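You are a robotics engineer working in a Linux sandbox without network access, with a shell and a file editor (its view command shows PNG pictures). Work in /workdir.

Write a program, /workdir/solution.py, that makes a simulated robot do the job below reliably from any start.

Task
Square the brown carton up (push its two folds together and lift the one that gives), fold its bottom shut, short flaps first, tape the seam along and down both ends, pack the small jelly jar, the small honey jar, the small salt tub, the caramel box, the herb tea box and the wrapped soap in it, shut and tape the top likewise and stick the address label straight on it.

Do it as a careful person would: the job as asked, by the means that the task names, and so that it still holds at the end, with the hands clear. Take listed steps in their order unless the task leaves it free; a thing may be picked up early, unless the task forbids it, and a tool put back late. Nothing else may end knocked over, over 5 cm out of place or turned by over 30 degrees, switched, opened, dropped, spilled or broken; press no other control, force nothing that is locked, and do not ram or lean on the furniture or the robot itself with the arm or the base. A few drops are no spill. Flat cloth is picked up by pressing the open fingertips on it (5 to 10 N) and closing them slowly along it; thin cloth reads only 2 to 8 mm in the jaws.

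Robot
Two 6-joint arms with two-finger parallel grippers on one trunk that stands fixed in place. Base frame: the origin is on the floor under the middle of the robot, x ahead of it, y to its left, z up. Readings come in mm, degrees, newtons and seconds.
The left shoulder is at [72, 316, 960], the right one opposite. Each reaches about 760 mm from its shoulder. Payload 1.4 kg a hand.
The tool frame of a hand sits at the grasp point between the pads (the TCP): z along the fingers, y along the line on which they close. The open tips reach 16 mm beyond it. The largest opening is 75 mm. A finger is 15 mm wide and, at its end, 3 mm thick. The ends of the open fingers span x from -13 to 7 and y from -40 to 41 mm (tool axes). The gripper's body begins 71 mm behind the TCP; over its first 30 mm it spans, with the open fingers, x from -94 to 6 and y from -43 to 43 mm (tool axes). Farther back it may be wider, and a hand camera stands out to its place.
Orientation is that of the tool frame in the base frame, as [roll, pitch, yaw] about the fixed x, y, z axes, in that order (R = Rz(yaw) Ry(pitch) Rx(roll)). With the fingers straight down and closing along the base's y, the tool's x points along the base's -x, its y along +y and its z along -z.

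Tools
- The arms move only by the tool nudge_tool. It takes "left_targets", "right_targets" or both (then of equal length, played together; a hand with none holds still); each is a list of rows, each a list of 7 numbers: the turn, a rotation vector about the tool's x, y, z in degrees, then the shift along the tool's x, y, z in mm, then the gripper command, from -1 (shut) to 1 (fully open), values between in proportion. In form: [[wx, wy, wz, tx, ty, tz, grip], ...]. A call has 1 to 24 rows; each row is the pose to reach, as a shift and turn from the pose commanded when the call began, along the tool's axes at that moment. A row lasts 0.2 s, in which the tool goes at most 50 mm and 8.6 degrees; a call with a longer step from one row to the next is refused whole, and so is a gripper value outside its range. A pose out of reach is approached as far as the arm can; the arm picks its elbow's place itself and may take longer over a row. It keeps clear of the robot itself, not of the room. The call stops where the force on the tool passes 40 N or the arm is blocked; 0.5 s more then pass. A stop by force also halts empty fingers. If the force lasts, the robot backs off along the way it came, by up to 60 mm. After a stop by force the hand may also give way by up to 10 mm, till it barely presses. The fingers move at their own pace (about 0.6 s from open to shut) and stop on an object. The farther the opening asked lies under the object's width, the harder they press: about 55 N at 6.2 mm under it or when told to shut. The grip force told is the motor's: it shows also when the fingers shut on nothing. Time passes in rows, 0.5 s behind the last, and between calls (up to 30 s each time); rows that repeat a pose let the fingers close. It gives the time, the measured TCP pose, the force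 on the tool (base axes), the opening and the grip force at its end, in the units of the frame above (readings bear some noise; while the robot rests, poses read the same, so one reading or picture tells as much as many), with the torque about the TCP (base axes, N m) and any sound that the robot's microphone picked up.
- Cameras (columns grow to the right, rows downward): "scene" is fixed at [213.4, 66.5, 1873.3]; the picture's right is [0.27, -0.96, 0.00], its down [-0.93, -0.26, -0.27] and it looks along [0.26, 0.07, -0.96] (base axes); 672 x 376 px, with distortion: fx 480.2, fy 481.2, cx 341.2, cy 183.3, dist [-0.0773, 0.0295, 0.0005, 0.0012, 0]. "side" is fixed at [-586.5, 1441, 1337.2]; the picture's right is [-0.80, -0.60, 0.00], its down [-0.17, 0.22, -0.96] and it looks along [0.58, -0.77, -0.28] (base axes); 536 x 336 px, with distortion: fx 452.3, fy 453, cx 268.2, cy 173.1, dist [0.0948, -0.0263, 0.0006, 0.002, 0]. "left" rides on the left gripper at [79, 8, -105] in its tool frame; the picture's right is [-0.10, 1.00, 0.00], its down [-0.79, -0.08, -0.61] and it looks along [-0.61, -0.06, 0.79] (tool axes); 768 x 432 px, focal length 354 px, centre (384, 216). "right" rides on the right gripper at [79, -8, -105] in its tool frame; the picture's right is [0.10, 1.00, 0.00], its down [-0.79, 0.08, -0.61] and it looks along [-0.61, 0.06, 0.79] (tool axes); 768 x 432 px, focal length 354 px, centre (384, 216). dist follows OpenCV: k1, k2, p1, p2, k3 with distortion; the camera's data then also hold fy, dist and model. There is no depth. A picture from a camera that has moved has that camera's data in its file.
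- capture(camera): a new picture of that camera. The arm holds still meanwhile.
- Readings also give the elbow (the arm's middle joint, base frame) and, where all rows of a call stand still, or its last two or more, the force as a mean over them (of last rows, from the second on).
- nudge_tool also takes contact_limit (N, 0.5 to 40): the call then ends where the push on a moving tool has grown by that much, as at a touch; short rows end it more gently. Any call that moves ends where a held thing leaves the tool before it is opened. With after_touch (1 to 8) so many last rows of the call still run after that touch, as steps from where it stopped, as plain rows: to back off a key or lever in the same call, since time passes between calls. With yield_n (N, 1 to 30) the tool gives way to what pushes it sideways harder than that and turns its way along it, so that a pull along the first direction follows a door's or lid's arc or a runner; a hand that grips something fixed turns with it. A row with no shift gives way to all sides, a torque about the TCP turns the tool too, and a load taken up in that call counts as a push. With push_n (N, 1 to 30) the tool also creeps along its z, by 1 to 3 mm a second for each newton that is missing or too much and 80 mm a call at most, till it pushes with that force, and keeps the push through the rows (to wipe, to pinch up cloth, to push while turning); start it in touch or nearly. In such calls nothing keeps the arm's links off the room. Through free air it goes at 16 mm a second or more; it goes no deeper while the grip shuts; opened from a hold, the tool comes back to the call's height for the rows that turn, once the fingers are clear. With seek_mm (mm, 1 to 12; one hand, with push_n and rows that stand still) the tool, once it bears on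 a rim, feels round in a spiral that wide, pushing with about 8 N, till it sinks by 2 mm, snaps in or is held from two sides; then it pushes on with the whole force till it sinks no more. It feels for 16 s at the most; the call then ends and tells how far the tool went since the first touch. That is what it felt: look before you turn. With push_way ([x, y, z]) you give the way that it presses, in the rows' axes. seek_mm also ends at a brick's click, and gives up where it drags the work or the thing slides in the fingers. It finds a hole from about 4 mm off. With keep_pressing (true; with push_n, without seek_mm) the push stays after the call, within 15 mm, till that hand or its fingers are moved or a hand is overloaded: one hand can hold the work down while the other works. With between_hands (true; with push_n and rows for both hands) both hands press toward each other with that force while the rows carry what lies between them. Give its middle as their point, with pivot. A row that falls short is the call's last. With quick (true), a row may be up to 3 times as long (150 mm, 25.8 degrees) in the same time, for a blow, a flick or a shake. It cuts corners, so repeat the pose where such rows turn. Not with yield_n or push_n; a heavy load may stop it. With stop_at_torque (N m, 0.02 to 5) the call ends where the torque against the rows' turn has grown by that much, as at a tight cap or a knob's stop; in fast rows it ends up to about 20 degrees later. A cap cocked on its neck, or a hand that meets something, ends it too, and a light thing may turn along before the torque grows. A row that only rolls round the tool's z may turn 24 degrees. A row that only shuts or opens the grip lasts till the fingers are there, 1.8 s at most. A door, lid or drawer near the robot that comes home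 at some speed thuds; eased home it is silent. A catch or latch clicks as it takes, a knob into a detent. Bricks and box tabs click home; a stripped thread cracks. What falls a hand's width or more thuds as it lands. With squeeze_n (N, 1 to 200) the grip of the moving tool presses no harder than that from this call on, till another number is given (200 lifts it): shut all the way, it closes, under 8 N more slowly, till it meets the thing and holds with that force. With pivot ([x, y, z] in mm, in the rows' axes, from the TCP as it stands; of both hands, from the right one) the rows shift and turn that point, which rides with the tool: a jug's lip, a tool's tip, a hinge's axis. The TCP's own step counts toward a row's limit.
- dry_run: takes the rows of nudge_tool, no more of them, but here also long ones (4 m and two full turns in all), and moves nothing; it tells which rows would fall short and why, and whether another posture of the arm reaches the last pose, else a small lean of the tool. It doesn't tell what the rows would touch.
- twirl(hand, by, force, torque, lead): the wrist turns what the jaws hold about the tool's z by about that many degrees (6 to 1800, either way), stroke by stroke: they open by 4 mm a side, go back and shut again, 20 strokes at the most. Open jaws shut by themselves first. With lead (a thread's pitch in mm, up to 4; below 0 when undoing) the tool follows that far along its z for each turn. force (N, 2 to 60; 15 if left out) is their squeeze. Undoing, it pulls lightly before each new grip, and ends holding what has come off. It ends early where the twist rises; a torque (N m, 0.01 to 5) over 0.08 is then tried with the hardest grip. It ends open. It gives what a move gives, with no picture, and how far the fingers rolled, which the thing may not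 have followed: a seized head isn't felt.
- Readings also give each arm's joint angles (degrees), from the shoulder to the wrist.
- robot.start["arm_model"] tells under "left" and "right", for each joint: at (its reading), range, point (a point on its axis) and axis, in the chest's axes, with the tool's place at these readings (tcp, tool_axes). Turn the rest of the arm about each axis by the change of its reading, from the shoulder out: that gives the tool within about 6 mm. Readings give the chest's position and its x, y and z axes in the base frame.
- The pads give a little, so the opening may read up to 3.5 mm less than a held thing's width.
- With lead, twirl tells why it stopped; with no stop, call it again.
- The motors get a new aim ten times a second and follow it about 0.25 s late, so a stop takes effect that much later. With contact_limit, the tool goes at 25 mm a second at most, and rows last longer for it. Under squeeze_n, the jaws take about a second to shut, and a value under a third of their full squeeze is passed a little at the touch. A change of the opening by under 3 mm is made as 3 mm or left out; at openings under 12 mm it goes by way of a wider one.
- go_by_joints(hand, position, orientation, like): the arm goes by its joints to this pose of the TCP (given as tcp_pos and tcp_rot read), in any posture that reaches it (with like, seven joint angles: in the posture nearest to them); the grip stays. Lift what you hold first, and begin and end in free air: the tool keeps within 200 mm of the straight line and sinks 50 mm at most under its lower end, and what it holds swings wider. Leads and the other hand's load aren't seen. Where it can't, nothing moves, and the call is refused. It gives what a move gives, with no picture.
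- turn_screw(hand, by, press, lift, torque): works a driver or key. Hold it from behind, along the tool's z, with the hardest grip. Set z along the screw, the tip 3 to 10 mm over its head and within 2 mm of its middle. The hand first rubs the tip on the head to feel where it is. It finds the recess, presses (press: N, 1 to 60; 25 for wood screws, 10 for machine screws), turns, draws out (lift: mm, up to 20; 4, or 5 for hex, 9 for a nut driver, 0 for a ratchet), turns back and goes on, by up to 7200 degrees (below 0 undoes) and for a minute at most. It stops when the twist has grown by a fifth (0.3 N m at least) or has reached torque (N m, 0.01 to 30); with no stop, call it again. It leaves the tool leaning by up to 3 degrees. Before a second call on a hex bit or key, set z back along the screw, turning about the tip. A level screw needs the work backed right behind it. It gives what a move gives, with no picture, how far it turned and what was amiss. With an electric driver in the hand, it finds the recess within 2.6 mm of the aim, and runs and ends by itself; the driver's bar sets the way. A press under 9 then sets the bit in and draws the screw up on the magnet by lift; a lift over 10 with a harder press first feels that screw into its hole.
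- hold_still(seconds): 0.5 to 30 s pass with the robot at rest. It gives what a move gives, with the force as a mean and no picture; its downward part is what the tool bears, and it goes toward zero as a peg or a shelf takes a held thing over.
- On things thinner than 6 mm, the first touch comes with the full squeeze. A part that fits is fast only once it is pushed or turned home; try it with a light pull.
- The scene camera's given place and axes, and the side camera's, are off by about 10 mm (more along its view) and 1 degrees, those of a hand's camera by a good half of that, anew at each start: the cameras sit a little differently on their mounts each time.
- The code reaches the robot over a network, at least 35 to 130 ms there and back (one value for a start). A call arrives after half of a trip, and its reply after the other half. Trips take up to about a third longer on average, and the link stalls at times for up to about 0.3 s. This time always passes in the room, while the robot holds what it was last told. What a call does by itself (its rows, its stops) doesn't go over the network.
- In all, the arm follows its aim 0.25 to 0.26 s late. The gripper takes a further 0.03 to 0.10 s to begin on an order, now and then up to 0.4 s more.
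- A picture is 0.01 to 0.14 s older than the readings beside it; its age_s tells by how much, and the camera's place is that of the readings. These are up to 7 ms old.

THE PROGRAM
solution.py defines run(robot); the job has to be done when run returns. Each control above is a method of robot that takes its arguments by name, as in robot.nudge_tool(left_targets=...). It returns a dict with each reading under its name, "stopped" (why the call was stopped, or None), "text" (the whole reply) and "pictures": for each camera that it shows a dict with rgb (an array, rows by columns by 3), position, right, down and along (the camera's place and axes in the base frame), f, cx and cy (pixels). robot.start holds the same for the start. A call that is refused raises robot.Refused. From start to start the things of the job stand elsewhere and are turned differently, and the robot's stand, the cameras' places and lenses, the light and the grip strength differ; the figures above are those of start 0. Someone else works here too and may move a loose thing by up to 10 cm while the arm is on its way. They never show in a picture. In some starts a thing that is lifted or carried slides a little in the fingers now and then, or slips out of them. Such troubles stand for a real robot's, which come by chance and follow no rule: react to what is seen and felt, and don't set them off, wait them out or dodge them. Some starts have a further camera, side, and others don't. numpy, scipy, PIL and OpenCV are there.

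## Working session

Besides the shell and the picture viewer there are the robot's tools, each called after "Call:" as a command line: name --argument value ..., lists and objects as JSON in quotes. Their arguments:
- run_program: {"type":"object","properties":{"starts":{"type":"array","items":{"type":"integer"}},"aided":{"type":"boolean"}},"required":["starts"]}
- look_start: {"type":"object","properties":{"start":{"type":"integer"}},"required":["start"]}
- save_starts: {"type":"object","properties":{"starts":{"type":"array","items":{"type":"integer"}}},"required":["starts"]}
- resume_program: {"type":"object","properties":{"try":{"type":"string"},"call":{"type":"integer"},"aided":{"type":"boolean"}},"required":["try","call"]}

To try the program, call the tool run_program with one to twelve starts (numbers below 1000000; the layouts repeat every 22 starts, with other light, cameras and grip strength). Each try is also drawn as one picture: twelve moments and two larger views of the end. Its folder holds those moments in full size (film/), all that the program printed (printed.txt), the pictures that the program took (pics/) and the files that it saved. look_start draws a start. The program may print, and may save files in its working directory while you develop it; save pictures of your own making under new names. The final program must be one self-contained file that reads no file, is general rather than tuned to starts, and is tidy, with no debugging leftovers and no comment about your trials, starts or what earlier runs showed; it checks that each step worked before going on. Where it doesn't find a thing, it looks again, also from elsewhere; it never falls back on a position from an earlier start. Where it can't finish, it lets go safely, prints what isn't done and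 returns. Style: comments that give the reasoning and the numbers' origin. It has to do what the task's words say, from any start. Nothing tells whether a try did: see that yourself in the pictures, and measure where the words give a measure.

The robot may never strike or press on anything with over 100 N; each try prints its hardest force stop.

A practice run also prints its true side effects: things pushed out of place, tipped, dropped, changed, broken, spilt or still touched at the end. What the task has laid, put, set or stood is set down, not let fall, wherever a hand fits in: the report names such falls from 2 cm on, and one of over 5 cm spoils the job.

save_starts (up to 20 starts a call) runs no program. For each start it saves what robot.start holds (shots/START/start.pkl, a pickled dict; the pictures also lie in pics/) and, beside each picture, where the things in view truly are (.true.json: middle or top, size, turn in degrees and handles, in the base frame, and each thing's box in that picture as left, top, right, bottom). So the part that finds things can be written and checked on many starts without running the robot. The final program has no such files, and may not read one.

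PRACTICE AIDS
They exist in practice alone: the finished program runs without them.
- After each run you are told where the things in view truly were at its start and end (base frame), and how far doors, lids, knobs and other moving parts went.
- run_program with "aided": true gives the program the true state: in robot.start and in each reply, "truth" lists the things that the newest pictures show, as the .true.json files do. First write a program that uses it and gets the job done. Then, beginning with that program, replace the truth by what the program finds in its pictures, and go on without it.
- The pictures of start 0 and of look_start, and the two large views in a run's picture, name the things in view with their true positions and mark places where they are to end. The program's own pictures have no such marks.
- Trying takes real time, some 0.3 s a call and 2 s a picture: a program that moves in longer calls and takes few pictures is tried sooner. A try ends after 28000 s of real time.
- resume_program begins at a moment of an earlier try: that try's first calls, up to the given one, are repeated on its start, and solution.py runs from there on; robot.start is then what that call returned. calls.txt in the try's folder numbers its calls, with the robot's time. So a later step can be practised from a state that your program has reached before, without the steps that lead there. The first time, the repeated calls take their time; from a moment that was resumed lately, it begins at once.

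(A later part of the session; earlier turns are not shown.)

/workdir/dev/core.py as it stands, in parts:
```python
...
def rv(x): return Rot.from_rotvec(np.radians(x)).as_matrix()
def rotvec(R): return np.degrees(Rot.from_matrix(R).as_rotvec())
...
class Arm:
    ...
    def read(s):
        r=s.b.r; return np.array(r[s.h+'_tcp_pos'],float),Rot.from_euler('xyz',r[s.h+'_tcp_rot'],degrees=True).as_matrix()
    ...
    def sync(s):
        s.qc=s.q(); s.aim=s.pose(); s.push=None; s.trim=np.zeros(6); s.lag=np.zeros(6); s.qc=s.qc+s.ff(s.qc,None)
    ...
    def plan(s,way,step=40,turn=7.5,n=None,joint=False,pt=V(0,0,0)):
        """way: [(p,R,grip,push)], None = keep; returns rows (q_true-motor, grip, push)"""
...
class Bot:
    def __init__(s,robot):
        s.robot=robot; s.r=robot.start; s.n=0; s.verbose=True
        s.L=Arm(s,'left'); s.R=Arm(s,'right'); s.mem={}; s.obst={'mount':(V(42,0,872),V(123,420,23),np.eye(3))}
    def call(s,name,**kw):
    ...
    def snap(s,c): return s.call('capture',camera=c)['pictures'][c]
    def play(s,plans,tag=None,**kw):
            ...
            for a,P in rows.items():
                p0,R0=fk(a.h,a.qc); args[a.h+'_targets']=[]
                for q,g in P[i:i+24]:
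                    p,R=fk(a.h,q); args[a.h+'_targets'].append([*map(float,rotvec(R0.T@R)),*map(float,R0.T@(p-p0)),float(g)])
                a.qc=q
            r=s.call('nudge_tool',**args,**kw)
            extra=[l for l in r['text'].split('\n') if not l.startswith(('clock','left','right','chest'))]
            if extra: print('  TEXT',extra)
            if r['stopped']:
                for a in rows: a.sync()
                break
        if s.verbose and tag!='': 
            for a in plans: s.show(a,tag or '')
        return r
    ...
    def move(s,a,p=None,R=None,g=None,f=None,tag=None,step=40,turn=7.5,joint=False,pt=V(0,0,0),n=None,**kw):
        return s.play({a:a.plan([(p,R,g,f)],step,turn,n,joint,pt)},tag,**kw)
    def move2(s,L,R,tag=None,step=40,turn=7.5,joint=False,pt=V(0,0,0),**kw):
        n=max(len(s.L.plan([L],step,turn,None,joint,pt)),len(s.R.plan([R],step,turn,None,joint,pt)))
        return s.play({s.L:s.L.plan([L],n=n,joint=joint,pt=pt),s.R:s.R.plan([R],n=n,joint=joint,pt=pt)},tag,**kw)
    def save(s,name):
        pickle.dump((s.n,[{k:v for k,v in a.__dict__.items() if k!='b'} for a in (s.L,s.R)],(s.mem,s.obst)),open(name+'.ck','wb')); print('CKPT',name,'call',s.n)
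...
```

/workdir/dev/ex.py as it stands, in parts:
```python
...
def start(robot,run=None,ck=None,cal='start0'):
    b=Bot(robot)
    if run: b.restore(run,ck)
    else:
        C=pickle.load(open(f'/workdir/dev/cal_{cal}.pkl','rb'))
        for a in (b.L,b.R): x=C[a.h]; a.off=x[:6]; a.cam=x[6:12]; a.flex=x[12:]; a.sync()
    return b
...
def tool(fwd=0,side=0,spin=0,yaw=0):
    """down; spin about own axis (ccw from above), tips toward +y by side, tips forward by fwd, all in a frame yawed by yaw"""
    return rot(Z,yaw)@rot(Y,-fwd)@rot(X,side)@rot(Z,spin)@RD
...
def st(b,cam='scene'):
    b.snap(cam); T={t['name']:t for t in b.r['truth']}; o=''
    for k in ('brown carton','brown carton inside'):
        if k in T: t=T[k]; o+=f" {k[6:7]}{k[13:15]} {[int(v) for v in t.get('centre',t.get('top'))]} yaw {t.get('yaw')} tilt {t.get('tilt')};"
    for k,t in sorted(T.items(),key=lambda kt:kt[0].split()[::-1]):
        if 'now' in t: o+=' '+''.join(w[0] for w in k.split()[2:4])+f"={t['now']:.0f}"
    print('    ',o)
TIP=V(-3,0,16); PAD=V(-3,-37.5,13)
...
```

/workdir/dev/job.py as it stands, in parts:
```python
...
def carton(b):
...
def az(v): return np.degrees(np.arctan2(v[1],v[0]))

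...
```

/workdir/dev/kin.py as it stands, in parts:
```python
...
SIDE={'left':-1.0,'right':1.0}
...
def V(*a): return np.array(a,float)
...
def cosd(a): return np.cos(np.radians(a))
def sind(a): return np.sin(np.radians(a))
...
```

View /workdir/v/a.png

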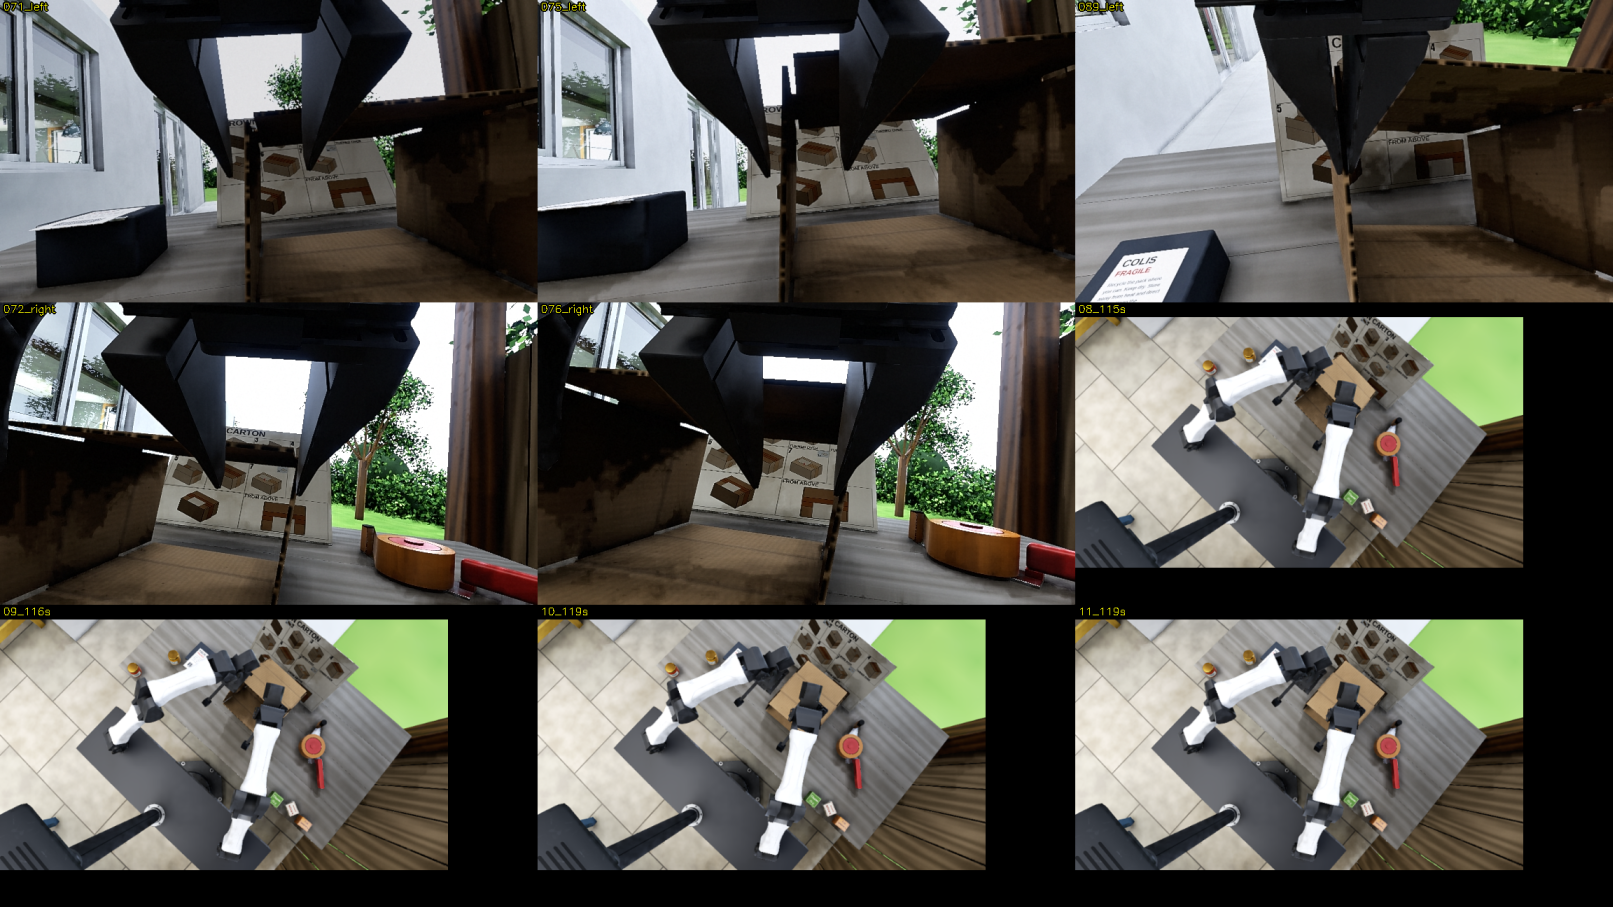

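```bash
cd /workdir; sed -n 54,60p runs/027_start17/calls.txt | cut -c1-300
cat > solution.py <<'E'
import sys; sys.path.insert(0,'/workdir/dev')
from job import *
def run(robot):
    b=start(robot,'023_start17','square'); L,R=b.L,b.R
    c=V(475,22,799); O=0*X
    def go(p,f,g=None,tag='',**k): return b.move2((p+Y*110,tool(f),g),(p-Y*110,tool(f),g),tag=tag,**k)
    nt=robot.nudge_tool
    def call(name,**kw):
        if name=='nudge_tool':
            print('DRY',robot.dry_run(**{k:v for k,v in kw.items() if 'targets' in k})['text'][:700])
        r=getattr(robot,name)(**kw); b.n+=1; b.r=r; return r
    b.call=call
    r=go(c+V(-150,0,130),40,0.1,joint=True,tag='a')
    r=go(c+V(-165,0,35),65,joint=True,tag='pre'); print(r['text'][:1200]); print([k for k in r])
E
```

```text
54 94.3 s capture
55 96.8 s nudge_tool
56 98.8 s nudge_tool
57 98.8 s capture
58 98.9 s capture
59 100.3 s nudge_tool
60 100.4 s capture
```

Call:
resume_program --try "runs/023_start17" --call 54

```text
start 17: the program ran to its end; ended at 99 s after 4 calls; force stops 0; side effects: none; picture: runs/028_start17/film.png
truly, at the start (base frame, mm): brown carton middle [485.0, 75.0, 722.0], turned -90.0 degrees; small jelly jar middle [433.0, 266.0, 751.0], turned -35.0 degrees; brown carton inside top [440.0, 75.0, 798.0], turned -90.0 degrees; small honey jar middle [507.0, 452.0, 751.0], turned -70.0 degrees; small salt tub middle [341.0, 399.0, 750.0], turned 109.0 degrees; caramel box middle [333.0, -496.0, 750.0], turned 93.0 degrees; herb tea box middle [327.0, -334.0, 752.0], turned -88.0 degrees; wrapped soap middle [347.0, -421.0, 737.0], turned 63.0 degrees; address label middle [555.0, 335.0, 795.0], turned -90.0 degrees; brown carton back bottom flap middle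 [396.0, -75.0, 731.0], turned to 0.0 degrees (shut 90.0, open 0.0); brown carton left bottom flap middle [400.0, 110.0, 728.0], turned to 0.0 degrees (shut 90.0, open 0.0); brown carton front bottom flap middle [396.0, 75.0, 722.0], turned to 0.0 degrees (shut 90.0, open 0.0); brown carton back wall middle [485.0, -75.0, 731.0], turned to 178.0 degrees (shut 90.0, open 0.0); brown carton left wall middle [485.0, 110.0, 728.0], turned to 2.0 degrees (shut 90.0, open 0.0); label feeder middle [581.0, 335.0, 757.0], turned -90.0 degrees; brown carton back top flap middle [574.0, -75.0, 731.0], turned to 0.0 degrees (shut 90.0, open 0.0)
truly, at the end (base frame, mm): brown carton middle [481.0, 20.0, 722.0], turned -94.0 degrees; small jelly jar middle [335.0, 551.0, 751.0], turned -34.0 degrees; brown carton inside top [437.0, 23.0, 798.0], turned -94.0 degrees; small honey jar middle [507.0, 452.0, 751.0], turned -70.0 degrees; small salt tub middle [341.0, 399.0, 750.0], turned 109.0 degrees; caramel box middle [333.0, -496.0, 750.0], turned 93.0 degrees; herb tea box middle [327.0, -334.0, 752.0], turned -88.0 degrees; wrapped soap middle [347.0, -421.0, 737.0], turned 63.0 degrees; address label middle [555.0, 335.0, 795.0], turned -90.0 degrees; brown carton left bottom flap middle [403.0, 131.0, 799.0], turned to -0.0 degrees (shut 90.0, open 0.0); brown carton right bottom flap middle [389.0, -92.0, 798.0], turned to 0.0 degrees (shut 90.0, open 0.0); brown carton back bottom flap middle [392.0, 14.0, 874.0], turned to 1.0 degrees (shut 90.0, open 0.0); brown carton left wall middle [488.0, 126.0, 799.0], turned to 85.4 degrees (shut 90.0, open 0.0); brown carton front bottom flap middle [393.0, 26.0, 722.0], turned to 0.4 degrees (shut 90.0, open 0.0); brown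 carton right wall middle [474.0, -97.0, 798.0], turned to 85.4 degrees (shut 90.0, open 0.0); brown carton back wall middle [481.0, 8.0, 875.0], turned to 94.6 degrees (shut 90.0, open 0.0)
truly, parts that move: brown carton back bottom flap turns from 90 (shut) to 0 (open) degrees: 0 at the start, 0 to 1 on the way, 1 at the end; brown carton left bottom flap turns from 90 (shut) to 0 (open) degrees: 0 at the start, 0 to 0 on the way, -0 at the end; brown carton front bottom flap turns from 90 (shut) to 0 (open) degrees: 0 at the start, 0 to 0.4 on the way, 0.4 at the end; brown carton back wall turns from 90 (shut) to 0 (open) degrees: 178 at the start, 87.5 to 178 on the way, 94.6 at the end; brown carton left wall turns from 90 (shut) to 0 (open) degrees: 2 at the start, 2 to 92.5 on the way, 85.4 at the end; brown carton back top flap turns from 90 (shut) to 0 (open) degrees: 0 at the start, 0 to 0 on the way, -0 at the end; brown carton left top flap turns from 90 (shut) to 0 (open) degrees: -0 at the start, -0 to -0 on the way, -0 at the end; brown carton right wall turns from 90 (shut) to 0 (open) degrees: 92.5 at the start, 85.4 to 92.5 on the way, 85.4 at the end
] gap 41.2
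#55 a r p[326 -87 930] err[1 1 1] 1deg felt[-1 -0.2 2.1] gap 40.9
  CLEAR 55 {('left', 'mount'): (2.0, 'rod'), ('right', 'mount'): (2.0, 'rod')}
DRY left hand would fall short: row 7, 8, 9, 10 (row 7: the arm would meet the robot's body; short by 4.0 mm and 1.0 degrees; no clear posture reaches the last pose from here; it does with the tool turned by [4.0, -10.0, 10.0] degrees about the base axes)
right hand would fall short: row 7, 8, 9, 10 (row 7: the arm would meet the robot's body; short by 6.0 mm and 2.0 degrees; no clear posture reaches the last pose from here; it does with the tool turned by [5.0, -10.0, 10.0] degrees about the base axes)
#56 pre l p[327 118 852] err[ 17 -14 18] 9deg felt[-12.4 -1.5 34.8] gap 41.2
#56 pre r p[327 -74 857] err[17 14 23] 8deg felt[-0.9 6.9 24.5] gap 40.9
clock: 99.0
left_tcp_pos: [326.5, 109.8, 856.5]
left_tcp_rot: [-175.5, 57.9, -177.2]
left_wrist_force: [0.4, 1.9, 2.2]
left_torque: [0.03, 0.1, -0.03]
left_finger_gap: 41.2
left_gripper_force: 0.0
left_joint angles: [50.9, -0.5, 0.0, 153.6, -19.8, 129.3, 33.6]
left_elbow: [71.0, 286.2, 1224.1]
left hand out of reach, approached as far as the arm can: row 7 (row 7: the arm would meet the robot's body; short by 5.0 mm and 2.0 degrees)
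right_tcp_pos: [328.9, -80.4, 849.2]
right_tcp_rot: [-173.2, 54.2, -174.3]
right_wrist_force: [1.5, 2.5, 1.1]
right_torque: [0.01, 0.04, -0.05]
right_finger_gap: 40.9
right_gripper_force: 0.2
right_joint angles: [55.1, 8.3, 0.0, 141.1, -6.2, 133.5, 37.8]
right_elbow: [93.0, -251.9, 1220.9]
right hand out of reach, approached as far as the arm can: row 7 (row 7: the arm would meet the robot's body; short by 6.0 mm and 2.0 degrees)
left joints allow a turn about the tool's z of: [40.0, -80.0]
right joints allow a turn about the tool's z of: [80.0, -160.0]
chest position: [-0.2, 0.2, 960.0]
chest axes: [[1.0, 0.0, 0.0], [0.0, 1.0, 0.0], [0.0, 0.0, 1.0]]
['stopped', 'text', 'clock', 'left_tcp_pos', 'left_tcp_rot', 'left_wrist_force', 'left_torque', 'left_finger_gap', 'left_gripper_force', 'left_joint angles', 'left_elbow', 'left hand out of reach, approached as far as the arm can', 'right_tcp_pos', 'right_tcp_rot', 'right_wrist_force', 'right_torque', 'right_finger_gap', 'right_gripper_force', 'right_joint angles', 'right_elbow', 'right hand out of reach, approached as far as the arm can', "left joints allow a turn about the tool's z of", "right joints allow a turn about the tool's z of", 'chest position', 'chest axes', 'pictures']
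```

```bash
cd /workdir
python3 - <<'E'
import re
s=open('/workdir/dev/core.py').read()
s=s.replace("""            if r['stopped']:
                for a in rows: a.sync()
                break""","""            short=[k for k in r if 'out of reach' in k]
            for k in short: print('  SHORT',s.n,k[:5],r[k])
            if r['stopped'] or short:
                for a in rows:
                    if r['stopped'] or any(k.startswith(a.h) for k in short): a.sync()
                break""")
s=s.replace("(V(42,0,872),V(123,420,23),np.eye(3))","(V(42,0,872),V(140,430,38),np.eye(3))")
open('/workdir/dev/core.py','w').write(s)
E
cat >> dev/job.py <<'E'
def pp(b):
    b.snap('scene'); print('    ',[(t['name'][13:14],[int(v) for v in t['centre']],t.get('now',(t.get('tilt'),t.get('yaw')))) for t in b.r['truth'] if t['name'] in('brown carton','brown carton left wall','brown carton right wall')])
def park(b,a):
    k=-SIDE[a.h]; b.move(a,V(250,k*420,1000),tool(0,0,0,0),joint=True,tag='')
def stand(b,c,a,C,az1=35,tau=30):
    """tube lying with wall middle c, long axis a (pointing left); right hand takes the right flap"""
    R=b.R; m=np.cross(Z,a); F0=np.c_[a,m,Z]
    T=F0.T@tool(90-tau,0,0,az(a)-90); g=V(-110,113,15)
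    a1=V(cosd(az1),sind(az1),0); F1=np.c_[a1,Z,np.cross(a1,Z)]
    b.move(R,c+F0@(g+V(0,30,90)),tool(45,0,0,az(a)-90),0.2,joint=True,tag='')
    b.move(R,c+F0@(g+V(0,30,12)),F0@T,joint=True,tag=''); b.move(R,c+F0@g,step=10,tag='in')
    b.play({R:R.plan([(None,None,-1)],n=5)},squeeze_n=200); R.load=(1.2,T.T@(-g))
    v=rotvec(F1@F0.T); way=[]
    for t in (0,.2,.4,.6,.8,1):
        F=rv(v*t)@F0; low=127*abs(F[2,1])+77*abs(F[2,2])+112*abs(F[2,0])
        p=c+(C-c)*t; p[2]=720+low+25; way.append((p+F@g,F@T))
    b.play({R:R.plan(way,step=25,turn=5)},tag='flip'); pp(b)
    p=V(C[0],C[1],720+127)+F1@g
    R.load=None; b.move(R,p,step=8,tag='down'); pp(b)
    b.play({R:R.plan([(None,None,0)],n=4)},tag=''); b.move(R,p-F1@T@Z*60,tag=''); pp(b)
E
cat > solution.py <<'E'
import sys; sys.path.insert(0,'/workdir/dev')
from job import *
def run(robot):
    b=start(robot,'023_start17','square'); L,R=b.L,b.R
    b.obst['mount']=(V(42,0,872),V(140,430,38),np.eye(3))
    park(b,L)
    stand(b,V(475,22,799),Y,V(430,0,0)); b.save('up')
    park(b,R); pp(b)
E
```

```text
(no output)
```

Call:
resume_program --try "runs/023_start17" --call 54 --aided true

```text
start 17: the program ran to its end; ended at 119 s after 15 calls; force stops 0; side effects: none; picture: runs/029_start17/film.png
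truly, at the start (base frame, mm): brown carton middle [485.0, 75.0, 722.0], turned -90.0 degrees; small jelly jar middle [433.0, 266.0, 751.0], turned -35.0 degrees; brown carton inside top [440.0, 75.0, 798.0], turned -90.0 degrees; small honey jar middle [507.0, 452.0, 751.0], turned -70.0 degrees; small salt tub middle [341.0, 399.0, 750.0], turned 109.0 degrees; caramel box middle [333.0, -496.0, 750.0], turned 93.0 degrees; herb tea box middle [327.0, -334.0, 752.0], turned -88.0 degrees; wrapped soap middle [347.0, -421.0, 737.0], turned 63.0 degrees; address label middle [555.0, 335.0, 795.0], turned -90.0 degrees; brown carton back bottom flap middle [396.0, -75.0, 731.0], turned to 0.0 degrees (shut 90.0, open 0.0); brown carton left bottom flap middle [400.0, 110.0, 728.0], turned to 0.0 degrees (shut 90.0, open 0.0); brown carton front bottom flap middle [396.0, 75.0, 722.0], turned to 0.0 degrees (shut 90.0, open 0.0); brown carton back wall middle [485.0, -75.0, 731.0], turned to 178.0 degrees (shut 90.0, open 0.0); brown carton left wall middle [485.0, 110.0, 728.0], turned to 2.0 degrees (shut 90.0, open 0.0); label feeder middle [581.0, 335.0, 757.0], turned -90.0 degrees; brown carton back top flap middle [574.0, -75.0, 731.0], turned to 0.0 degrees (shut 90.0, open 0.0)
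truly, at the end (base frame, mm): brown carton middle [364.0, 87.0, 846.0], turned -129.0 degrees; small jelly jar middle [335.0, 551.0, 751.0], turned -34.0 degrees; brown carton inside top [423.0, 38.0, 891.0], turned -129.0 degrees; small honey jar middle [507.0, 452.0, 751.0], turned -70.0 degrees; small salt tub middle [341.0, 399.0, 750.0], turned 109.0 degrees; caramel box middle [333.0, -496.0, 750.0], turned 93.0 degrees; herb tea box middle [327.0, -334.0, 752.0], turned -88.0 degrees; wrapped soap middle [347.0, -421.0, 737.0], turned 63.0 degrees; address label middle [555.0, 335.0, 795.0], turned -90.0 degrees; brown carton front bottom flap middle [364.0, 86.0, 935.0], turned to 0.4 degrees (shut 90.0, open 0.0); brown carton left bottom flap middle [484.0, 114.0, 931.0], turned to -0.0 degrees (shut 90.0, open 0.0); brown carton right bottom flap middle [341.0, -59.0, 931.0], turned to -0.8 degrees (shut 90.0, open 0.0); brown carton left wall middle [484.0, 114.0, 846.0], turned to 78.5 degrees (shut 90.0, open 0.0); label feeder middle [581.0, 335.0, 757.0], turned -90.0 degrees; brown carton right wall middle [342.0, -59.0, 846.0], turned to 78.5 degrees (shut 90.0, open 0.0); brown carton front top flap middle [364.0, 87.0, 758.0], turned to 0.3 degrees (shut 90.0, open 0.0)
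truly, parts that move: brown carton back bottom flap turns from 90 (shut) to 0 (open) degrees: 0 at the start, -0.8 to 0.3 on the way, 0.3 at the end; brown carton left bottom flap turns from 90 (shut) to 0 (open) degrees: 0 at the start, 0 to 0 on the way, -0 at the end; brown carton front bottom flap turns from 90 (shut) to 0 (open) degrees: 0 at the start, 0 to 0.4 on the way, 0.4 at the end; brown carton back wall turns from 90 (shut) to 0 (open) degrees: 178 at the start, 87.5 to 178 on the way, 101.5 at the end; brown carton left wall turns from 90 (shut) to 0 (open) degrees: 2 at the start, 2 to 92.5 on the way, 78.5 at the end; brown carton back top flap turns from 90 (shut) to 0 (open) degrees: 0 at the start, 0 to 0 on the way, -0 at the end; brown carton left top flap turns from 90 (shut) to 0 (open) degrees: -0 at the start, -0 to -0 on the way, -0 at the end; brown carton right wall turns from 90 (shut) to 0 (open) degrees: 92.5 at the start, 69.8 to 92.5 on the way, 78.5 at the end
  CLEAR 55 {('right', 'mount'): (0.0, 'cam')}
  CLEAR 56 {('right', 'mount'): (-2.0, 'cam')}
#58 in r p[361 -89 812] err[-1 -1 -2] 0deg felt[ 2.8 0.3 -2.7] gap 44.9
#59 r p[362 -89 812] err[-0 -1 -2] 0deg felt[ 0.8 -0 -0.6] gap 2.6
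#61 flip r p[348 -76 987] err[-1 -0 2] 0deg felt[ 0.3 -0.3 1 ] gap 2.6
     [('r', [331, -65, 865], 74.8)]
#63 down r p[347 -76 968] err[-1 -1 8] 1deg felt[ 0.4 1.5 -2.1] gap 2.6
     [('', [362, 84, 846], (90, -130.0)), ('r', [332, -64, 846], 74.7)]
  LIMIT right -3 [14.1 31.3 67.6 95.8 61.3 66.9]
     [('', [364, 87, 846], (90, -129.0)), ('r', [342, -59, 846], 78.5)]
CKPT up call 67
     [('', [364, 87, 846], (90, -129.0)), ('l', [484, 114, 846], 78.5), ('r', [342, -59, 846], 78.5)]
```

```bash
cd /workdir; python3 - <<'E'
s=open('/workdir/dev/job.py').read()
s=s.replace("""    b.play({R:R.plan([(None,None,0)],n=4)},tag=''); b.move(R,p-F1@T@Z*60,tag=''); pp(b)
""","")
s+='''
def let_go(b,a,back=40):
    b.play({a:a.plan([(None,None,0)],n=4)},tag=''); b.move(a,a.aim[0]+Z*back,tag='')
'''
open('/workdir/dev/job.py','w').write(s)
E
cat > solution.py <<'E'
import sys; sys.path.insert(0,'/workdir/dev')
from job import *
def run(robot):
    b=start(robot,'023_start17','square'); L,R=b.L,b.R
    b.obst['mount']=(V(42,0,872),V(140,430,38),np.eye(3))
    park(b,L)
    C=V(430,0,0); stand(b,V(475,22,799),Y,C); b.save('held')
    a=V(cosd(35),sind(35),0); d=np.cross(a,Z); O=C-110*a+Z*885
    def P(t,o=0): u=rot(Z,-t)@a; return O-75*d+u*190-np.cross(u,Z)*(4+o)
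    T=tool(30,0,0,-50)
    b.move(L,P(-15,30)+Z*60,T,-1,joint=True,pt=TIP,tag=''); b.move(L,P(-15,30),pt=TIP,tag='')
    for t in (0,7,14,21):
        b.move(L,P(t),pt=TIP,step=10); st(b); b.move(L,P(-15,10),pt=TIP,tag=''); st(b)
E
```

```text
(no output)
```

Call:
resume_program --try "runs/023_start17" --call 54 --aided true

```text
start 17: the program ran to its end; ended at 132 s after 28 calls; force stops 0; side effects: parcel right bottom is still touched; parcel back bottom is still touched; picture: runs/030_start17/film.png
truly, at the start (base frame, mm): brown carton middle [485.0, 75.0, 722.0], turned -90.0 degrees; small jelly jar middle [433.0, 266.0, 751.0], turned -35.0 degrees; brown carton inside top [440.0, 75.0, 798.0], turned -90.0 degrees; small honey jar middle [507.0, 452.0, 751.0], turned -70.0 degrees; small salt tub middle [341.0, 399.0, 750.0], turned 109.0 degrees; caramel box middle [333.0, -496.0, 750.0], turned 93.0 degrees; herb tea box middle [327.0, -334.0, 752.0], turned -88.0 degrees; wrapped soap middle [347.0, -421.0, 737.0], turned 63.0 degrees; address label middle [555.0, 335.0, 795.0], turned -90.0 degrees; brown carton back bottom flap middle [396.0, -75.0, 731.0], turned to 0.0 degrees (shut 90.0, open 0.0); brown carton left bottom flap middle [400.0, 110.0, 728.0], turned to 0.0 degrees (shut 90.0, open 0.0); brown carton front bottom flap middle [396.0, 75.0, 722.0], turned to 0.0 degrees (shut 90.0, open 0.0); brown carton back wall middle [485.0, -75.0, 731.0], turned to 178.0 degrees (shut 90.0, open 0.0); brown carton left wall middle [485.0, 110.0, 728.0], turned to 2.0 degrees (shut 90.0, open 0.0); label feeder middle [581.0, 335.0, 757.0], turned -90.0 degrees; brown carton back top flap middle [574.0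, -75.0, 731.0], turned to 0.0 degrees (shut 90.0, open 0.0)
truly, at the end (base frame, mm): brown carton middle [400.0, 44.0, 849.0], turned -159.0 degrees; small jelly jar middle [335.0, 551.0, 751.0], turned -34.0 degrees; brown carton inside top [427.0, -28.0, 892.0], turned -159.0 degrees; small honey jar middle [507.0, 452.0, 751.0], turned -70.0 degrees; small salt tub middle [341.0, 399.0, 750.0], turned 109.0 degrees; caramel box middle [333.0, -496.0, 750.0], turned 93.0 degrees; herb tea box middle [327.0, -334.0, 752.0], turned -88.0 degrees; wrapped soap middle [347.0, -421.0, 737.0], turned 63.0 degrees; address label middle [555.0, 335.0, 795.0], turned -90.0 degrees; brown carton right bottom flap middle [336.0, -62.0, 932.0], turned to -1.2 degrees (shut 90.0, open 0.0); brown carton front bottom flap middle [400.0, 42.0, 937.0], turned to 1.5 degrees (shut 90.0, open 0.0); brown carton right wall middle [336.0, -60.0, 847.0], turned to 101.9 degrees (shut 90.0, open 0.0); brown carton back bottom flap middle [483.0, -88.0, 935.0], turned to -1.9 degrees (shut 90.0, open 0.0); brown carton front top flap middle [399.0, 45.0, 760.0], turned to 0.2 degrees (shut 90.0, open 0.0); brown carton back wall middle [482.0, -85.0, 847.0], turned to 78.1 degrees (shut 90.0, open 0.0); brown carton left wall middle [545.0, 19.0, 848.0], turned to 101.9 degrees (shut 90.0, open 0.0)
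truly, parts that move: brown carton back bottom flap turns from 90 (shut) to 0 (open) degrees: 0 at the start, -1.9 to 0 on the way, -1.9 at the end; brown carton left bottom flap turns from 90 (shut) to 0 (open) degrees: 0 at the start, 0 to 0 on the way, -0 at the end; brown carton front bottom flap turns from 90 (shut) to 0 (open) degrees: 0 at the start, 0 to 8 on the way, 1.5 at the end; brown carton back wall turns from 90 (shut) to 0 (open) degrees: 178 at the start, 77.8 to 178 on the way, 78.1 at the end; brown carton left wall turns from 90 (shut) to 0 (open) degrees: 2 at the start, 2 to 118.4 on the way, 101.9 at the end; brown carton back top flap turns from 90 (shut) to 0 (open) degrees: 0 at the start, 0 to 0 on the way, -0 at the end; brown carton left top flap turns from 90 (shut) to 0 (open) degrees: -0 at the start, -0 to -0 on the way, -0 at the end; brown carton right wall turns from 90 (shut) to 0 (open) degrees: 92.5 at the start, 69.7 to 118.4 on the way, 101.9 at the end
  CLEAR 55 {('right', 'mount'): (0.0, 'cam')}
  CLEAR 56 {('right', 'mount'): (-2.0, 'cam')}
#58 in r p[360 -89 813] err[-2 -1 -1] 0deg felt[ 3.4 0.3 -3.1] gap 44.9
#59 r p[363 -88 813] err[ 1 0 -1] 0deg felt[ 1.3 0.1 -1.3] gap 2.6
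#61 flip r p[347 -76 987] err[-1 -1 2] 0deg felt[ 0.4 -0.3 1.2] gap 2.6
     [('r', [330, -64, 866], 74.9)]
#63 down r p[347 -76 968] err[-1 -1 8] 0deg felt[ 0.6 1.3 -1.6] gap 2.6
     [('', [361, 86, 847], (90, -131.0)), ('r', [331, -62, 847], 74.9)]
CKPT held call 64
#67 l p[439 117 904] err[-4 -2 6] 1deg felt[ 1.8 -0.6 -4 ] gap 0.0
      c [395, 54, 846] yaw -152.0 tilt 90; cin [431, -14, 891] yaw -152.0 tilt None; bb=-1 fb=8 lb=-0 rb=-1 ft=0 lw=94 rw=94
      c [394, 56, 848] yaw -152.0 tilt 91; cin [430, -12, 892] yaw -152.0 tilt None; bb=-1 fb=1 lb=-0 rb=-1 ft=0 lw=94 rw=94
#71 l p[451 99 900] err[-5 0 2] 1deg felt[ 1.1 -0.4 -2.5] gap 0.0
      c [402, 37, 848] yaw -163.0 tilt 91; cin [425, -37, 892] yaw -163.0 tilt None; bb=-1 fb=4 lb=-0 rb=-1 ft=0 lw=106 rw=106
      c [398, 48, 848] yaw -157.0 tilt 91; cin [428, -23, 892] yaw -157.0 tilt None; bb=-1 fb=1 rb=-1 ft=0 bw=80 lw=100 rw=100
#75 l p[462 80 900] err[-4 2 3] 0deg felt[ 0.8 -0.5 -2.7] gap 0.0
      c [405, 26, 848] yaw -169.0 tilt 91; cin [420, -50, 892] yaw -169.0 tilt None; bb=-1 fb=5 lb=-0 rb=-1 ft=0 lw=112 rw=112
      c [400, 44, 849] yaw -159.0 tilt 91; cin [427, -28, 892] yaw -159.0 tilt None; bb=-1 fb=1 rb=-1 ft=0 bw=78 lw=102 rw=102
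#79 l p[472 58 903] err[-1 1 5] 0deg felt[ 1.4 -1.1 -3.3] gap 0.0
      c [408, 14, 848] yaw -176.0 tilt 91; cin [413, -63, 892] yaw -176.0 tilt None; bb=-1 fb=6 lb=-0 rb=-1 ft=0 lw=118 rw=118
      c [400, 44, 849] yaw -160.0 tilt 91; cin [427, -29, 892] yaw -160.0 tilt None; bb=-2 fb=2 rb=-1 ft=0 bw=78 lw=102 rw=102
```

```bash
cd /workdir
cat > solution.py <<'E'
import sys; sys.path.insert(0,'/workdir/dev')
from job import *
def run(robot):
    b=start(robot,'030_start17','held'); L,R=b.L,b.R
    C=V(430,0,0)
    a=V(cosd(35),sind(35),0); d=np.cross(a,Z); O=C-110*a+Z*885
    def P(t,o=0): u=rot(Z,-t)@a; return O-75*d+u*190-np.cross(u,Z)*(4+o)
    T=tool(30,0,0,-50)
    b.move(L,P(-15,30)+Z*60,T,-1,joint=True,pt=TIP,tag=''); b.move(L,P(-15,30),pt=TIP,tag='')
    b.move(L,P(-4),pt=TIP,step=10); b.move(L,P(-15,30),pt=TIP,tag=''); b.move(L,P(-15,30)+Z*140,pt=TIP,tag=''); st(b)
    C,a,d=carton(b); print(C,a,d); b.save('sq')
    k=1
    def P(t,r=60,o=4): return C+k*110*a+Z*47+r*(Z*cosd(t)-k*a*sind(t))+o*(k*a*cosd(t)+Z*sind(t))
    T=tool(-5,0,0,az(a))
    b.move(L,P(0,130,40),T,joint=True,pt=TIP,tag=''); b.move(L,P(0,60,30),pt=TIP)
    for top in (30,60,90,110,130,150):
        b.play({L:L.plan([(P(t),) for t in range(0,top+1,10)],pt=TIP,step=15)},tag=top); st(b)
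        if top in(90,130): b.snap('left')
        b.play({L:L.plan([(P(t,60,4 if t else 15),) for t in range(top,-1,-10)],pt=TIP,step=15)},tag=''); st(b)
E
```

```text
(no output)
```

Call:
resume_program --try "runs/030_start17" --call 64 --aided true

```text
start 17: the program ran to its end; ended at 163 s after 36 calls; force stops 0; side effects: parcel right bottom is still touched; parcel back bottom is still touched; picture: runs/031_start17/film.png
truly, at the start (base frame, mm): brown carton middle [485.0, 75.0, 722.0], turned -90.0 degrees; small jelly jar middle [433.0, 266.0, 751.0], turned -35.0 degrees; brown carton inside top [440.0, 75.0, 798.0], turned -90.0 degrees; small honey jar middle [507.0, 452.0, 751.0], turned -70.0 degrees; small salt tub middle [341.0, 399.0, 750.0], turned 109.0 degrees; caramel box middle [333.0, -496.0, 750.0], turned 93.0 degrees; herb tea box middle [327.0, -334.0, 752.0], turned -88.0 degrees; wrapped soap middle [347.0, -421.0, 737.0], turned 63.0 degrees; address label middle [555.0, 335.0, 795.0], turned -90.0 degrees; brown carton back bottom flap middle [396.0, -75.0, 731.0], turned to 0.0 degrees (shut 90.0, open 0.0); brown carton left bottom flap middle [400.0, 110.0, 728.0], turned to 0.0 degrees (shut 90.0, open 0.0); brown carton front bottom flap middle [396.0, 75.0, 722.0], turned to 0.0 degrees (shut 90.0, open 0.0); brown carton back wall middle [485.0, -75.0, 731.0], turned to 178.0 degrees (shut 90.0, open 0.0); brown carton left wall middle [485.0, 110.0, 728.0], turned to 2.0 degrees (shut 90.0, open 0.0); label feeder middle [581.0, 335.0, 757.0], turned -90.0 degrees; brown carton back top flap middle [574.0, -75.0, 731.0], turned to 0.0 degrees (shut 90.0, open 0.0)
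truly, at the end (base frame, mm): brown carton middle [393.0, 12.0, 850.0], turned -177.0 degrees; small jelly jar middle [335.0, 551.0, 751.0], turned -34.0 degrees; brown carton inside top [397.0, -66.0, 892.0], turned -177.0 degrees; small honey jar middle [507.0, 452.0, 751.0], turned -70.0 degrees; small salt tub middle [341.0, 399.0, 750.0], turned 109.0 degrees; caramel box middle [333.0, -496.0, 750.0], turned 93.0 degrees; herb tea box middle [327.0, -334.0, 752.0], turned -88.0 degrees; wrapped soap middle [347.0, -421.0, 737.0], turned 63.0 degrees; address label middle [555.0, 335.0, 795.0], turned -90.0 degrees; brown carton right bottom flap middle [323.0, -61.0, 933.0], turned to 2.0 degrees (shut 90.0, open 0.0); brown carton front bottom flap middle [393.0, 11.0, 939.0], turned to -1.5 degrees (shut 90.0, open 0.0); brown carton right wall middle [322.0, -60.0, 848.0], turned to 119.4 degrees (shut 90.0, open 0.0); brown carton left wall middle [545.0, -46.0, 848.0], turned to 119.4 degrees (shut 90.0, open 0.0); brown carton left bottom flap middle [544.0, -49.0, 933.0], turned to 1.0 degrees (shut 90.0, open 0.0); brown carton back bottom flap middle [474.0, -121.0, 935.0], turned to -0.5 degrees (shut 90.0, open 0.0); brown carton left top flap middle [545.0, -44.0, 763.0], turned to -0.8 degrees (shut 90.0, open 0.0)
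truly, parts that move: brown carton back bottom flap turns from 90 (shut) to 0 (open) degrees: 0 at the start, -1.4 to 0.8 on the way, -0.5 at the end; brown carton left bottom flap turns from 90 (shut) to 0 (open) degrees: 0 at the start, 0 to 4 on the way, 1 at the end; brown carton front bottom flap turns from 90 (shut) to 0 (open) degrees: 0 at the start, -5.7 to 9 on the way, -1.5 at the end; brown carton back wall turns from 90 (shut) to 0 (open) degrees: 178 at the start, 87.5 to 178 on the way, 90.5 at the end; brown carton left wall turns from 90 (shut) to 0 (open) degrees: 2 at the start, 2 to 121.9 on the way, 119.4 at the end; brown carton back top flap turns from 90 (shut) to 0 (open) degrees: 0 at the start, -0.4 to 0 on the way, -0.4 at the end; brown carton left top flap turns from 90 (shut) to 0 (open) degrees: -0 at the start, -0.8 to -0 on the way, -0.8 at the end; brown carton right wall turns from 90 (shut) to 0 (open) degrees: 92.5 at the start, 69.7 to 121.9 on the way, 119.4 at the end
43, 894] yaw -165.0 tilt None; bb=0 fb=-3 lb=1 rb=2 lt=-0 lw=109 rw=109
  LIMIT left -23 [21.3 66.1 15.1 98.9 85.2 65.6]
  LIMIT left -19 [22.3 65.9 15.1 99.  85.1 66.7]
  LIMIT left -14 [23.4 65.9 15.1 98.9 85.1 67.8]
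  LIMIT left -7 [24.5 60.3 27.  92.5 85.1 68.8]
  LIMIT left -3 [25.5 56.6 35.4 87.7 85.  69.8]
#88 110 l p[466 47 864] err[24 7 6] 5deg felt[-3.2 -1.7 -3.7] gap 0.0
      c [376, 15, 850] yaw -171.0 tilt 92; cin [388, -62, 892] yaw -171.0 tilt None; fb=-1 lb=4 rb=3 ft=0 lt=-1 lw=118 rw=118
  LIMIT left -3 [25.5 56.6 35.4 87.7 85.  69.8]
  LIMIT left -7 [24.5 60.3 27.  92.5 85.1 68.8]
  LIMIT left -14 [23.4 65.9 15.1 98.9 85.1 67.8]
  LIMIT left -19 [22.3 65.9 15.1 99.  85.1 66.7]
  LIMIT left -28 [20.1 66.3 15.1 98.8 85.2 64.4]
      c [385, 15, 852] yaw -175.0 tilt 92; cin [392, -63, 893] yaw -175.0 tilt None; bb=0 fb=-1 lb=1 rb=3 lt=-1 lw=118 rw=118
  LIMIT left -23 [21.3 66.1 15.1 98.9 85.2 65.6]
  LIMIT left -19 [22.3 65.9 15.1 99.  85.1 66.7]
  LIMIT left -14 [23.4 65.9 15.1 98.9 85.1 67.8]
  LIMIT left -7 [24.5 60.3 27.  92.5 85.1 68.8]
  LIMIT left -3 [25.5 56.6 35.4 87.7 85.  69.8]
#92 130 l p[442 38 856] err[ -7 -10 16] 2deg felt[ 1.4 0.6 -4.5] gap 0.0
      c [387, 8, 851] yaw -179.0 tilt 92; cin [389, -70, 893] yaw -179.0 tilt None; bb=0 fb=-3 lb=1 rb=3 ft=0 lw=122 rw=122
  LIMIT left -3 [25.5 56.6 35.4 87.7 85.  69.8]
  LIMIT left -7 [24.5 60.3 27.  92.5 85.1 68.8]
  LIMIT left -14 [23.4 65.9 15.1 98.9 85.1 67.8]
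  LIMIT left -19 [22.3 65.9 15.1 99.  85.1 66.7]
  LIMIT left -28 [20.1 66.3 15.1 98.8 85.2 64.4]
      c [388, 9, 851] yaw -178.0 tilt 92; cin [390, -69, 893] yaw -178.0 tilt None; bb=0 fb=-1 lb=1 rb=3 lt=-1 lw=122 rw=122
  LIMIT left -23 [21.3 66.1 15.1 98.9 85.2 65.6]
  LIMIT left -19 [22.3 65.9 15.1 99.  85.1 66.7]
  LIMIT left -14 [23.4 65.9 15.1 98.9 85.1 67.8]
  LIMIT left -7 [24.5 60.3 27.  92.5 85.1 68.8]
  LIMIT left -3 [25.5 56.6 35.4 87.7 85.  69.8]
#97 150 l p[448 41 851] err[-12 -16 27] 4deg felt[ 2.7 1.3 -5.3] gap 0.0
      c [395, 9, 849] yaw -179.0 tilt 91; cin [396, -69, 892] yaw -179.0 tilt None; bb=-0 fb=-6 rb=2 ft=0 lt=-1 lw=120 rw=120
  LIMIT left -3 [25.5 56.6 35.4 87.7 85.  69.8]
  LIMIT left -7 [24.5 60.3 27.  92.5 85.1 68.8]
  LIMIT left -14 [23.4 65.9 15.1 98.9 85.1 67.8]
  LIMIT left -19 [22.3 65.9 15.1 99.  85.1 66.7]
  LIMIT left -28 [20.1 66.3 15.1 98.8 85.2 64.4]
      c [393, 12, 850] yaw -177.0 tilt 91; cin [397, -66, 892] yaw -177.0 tilt None; bb=-0 fb=-2 lb=1 rb=2 lt=-1 lw=119 rw=119
```

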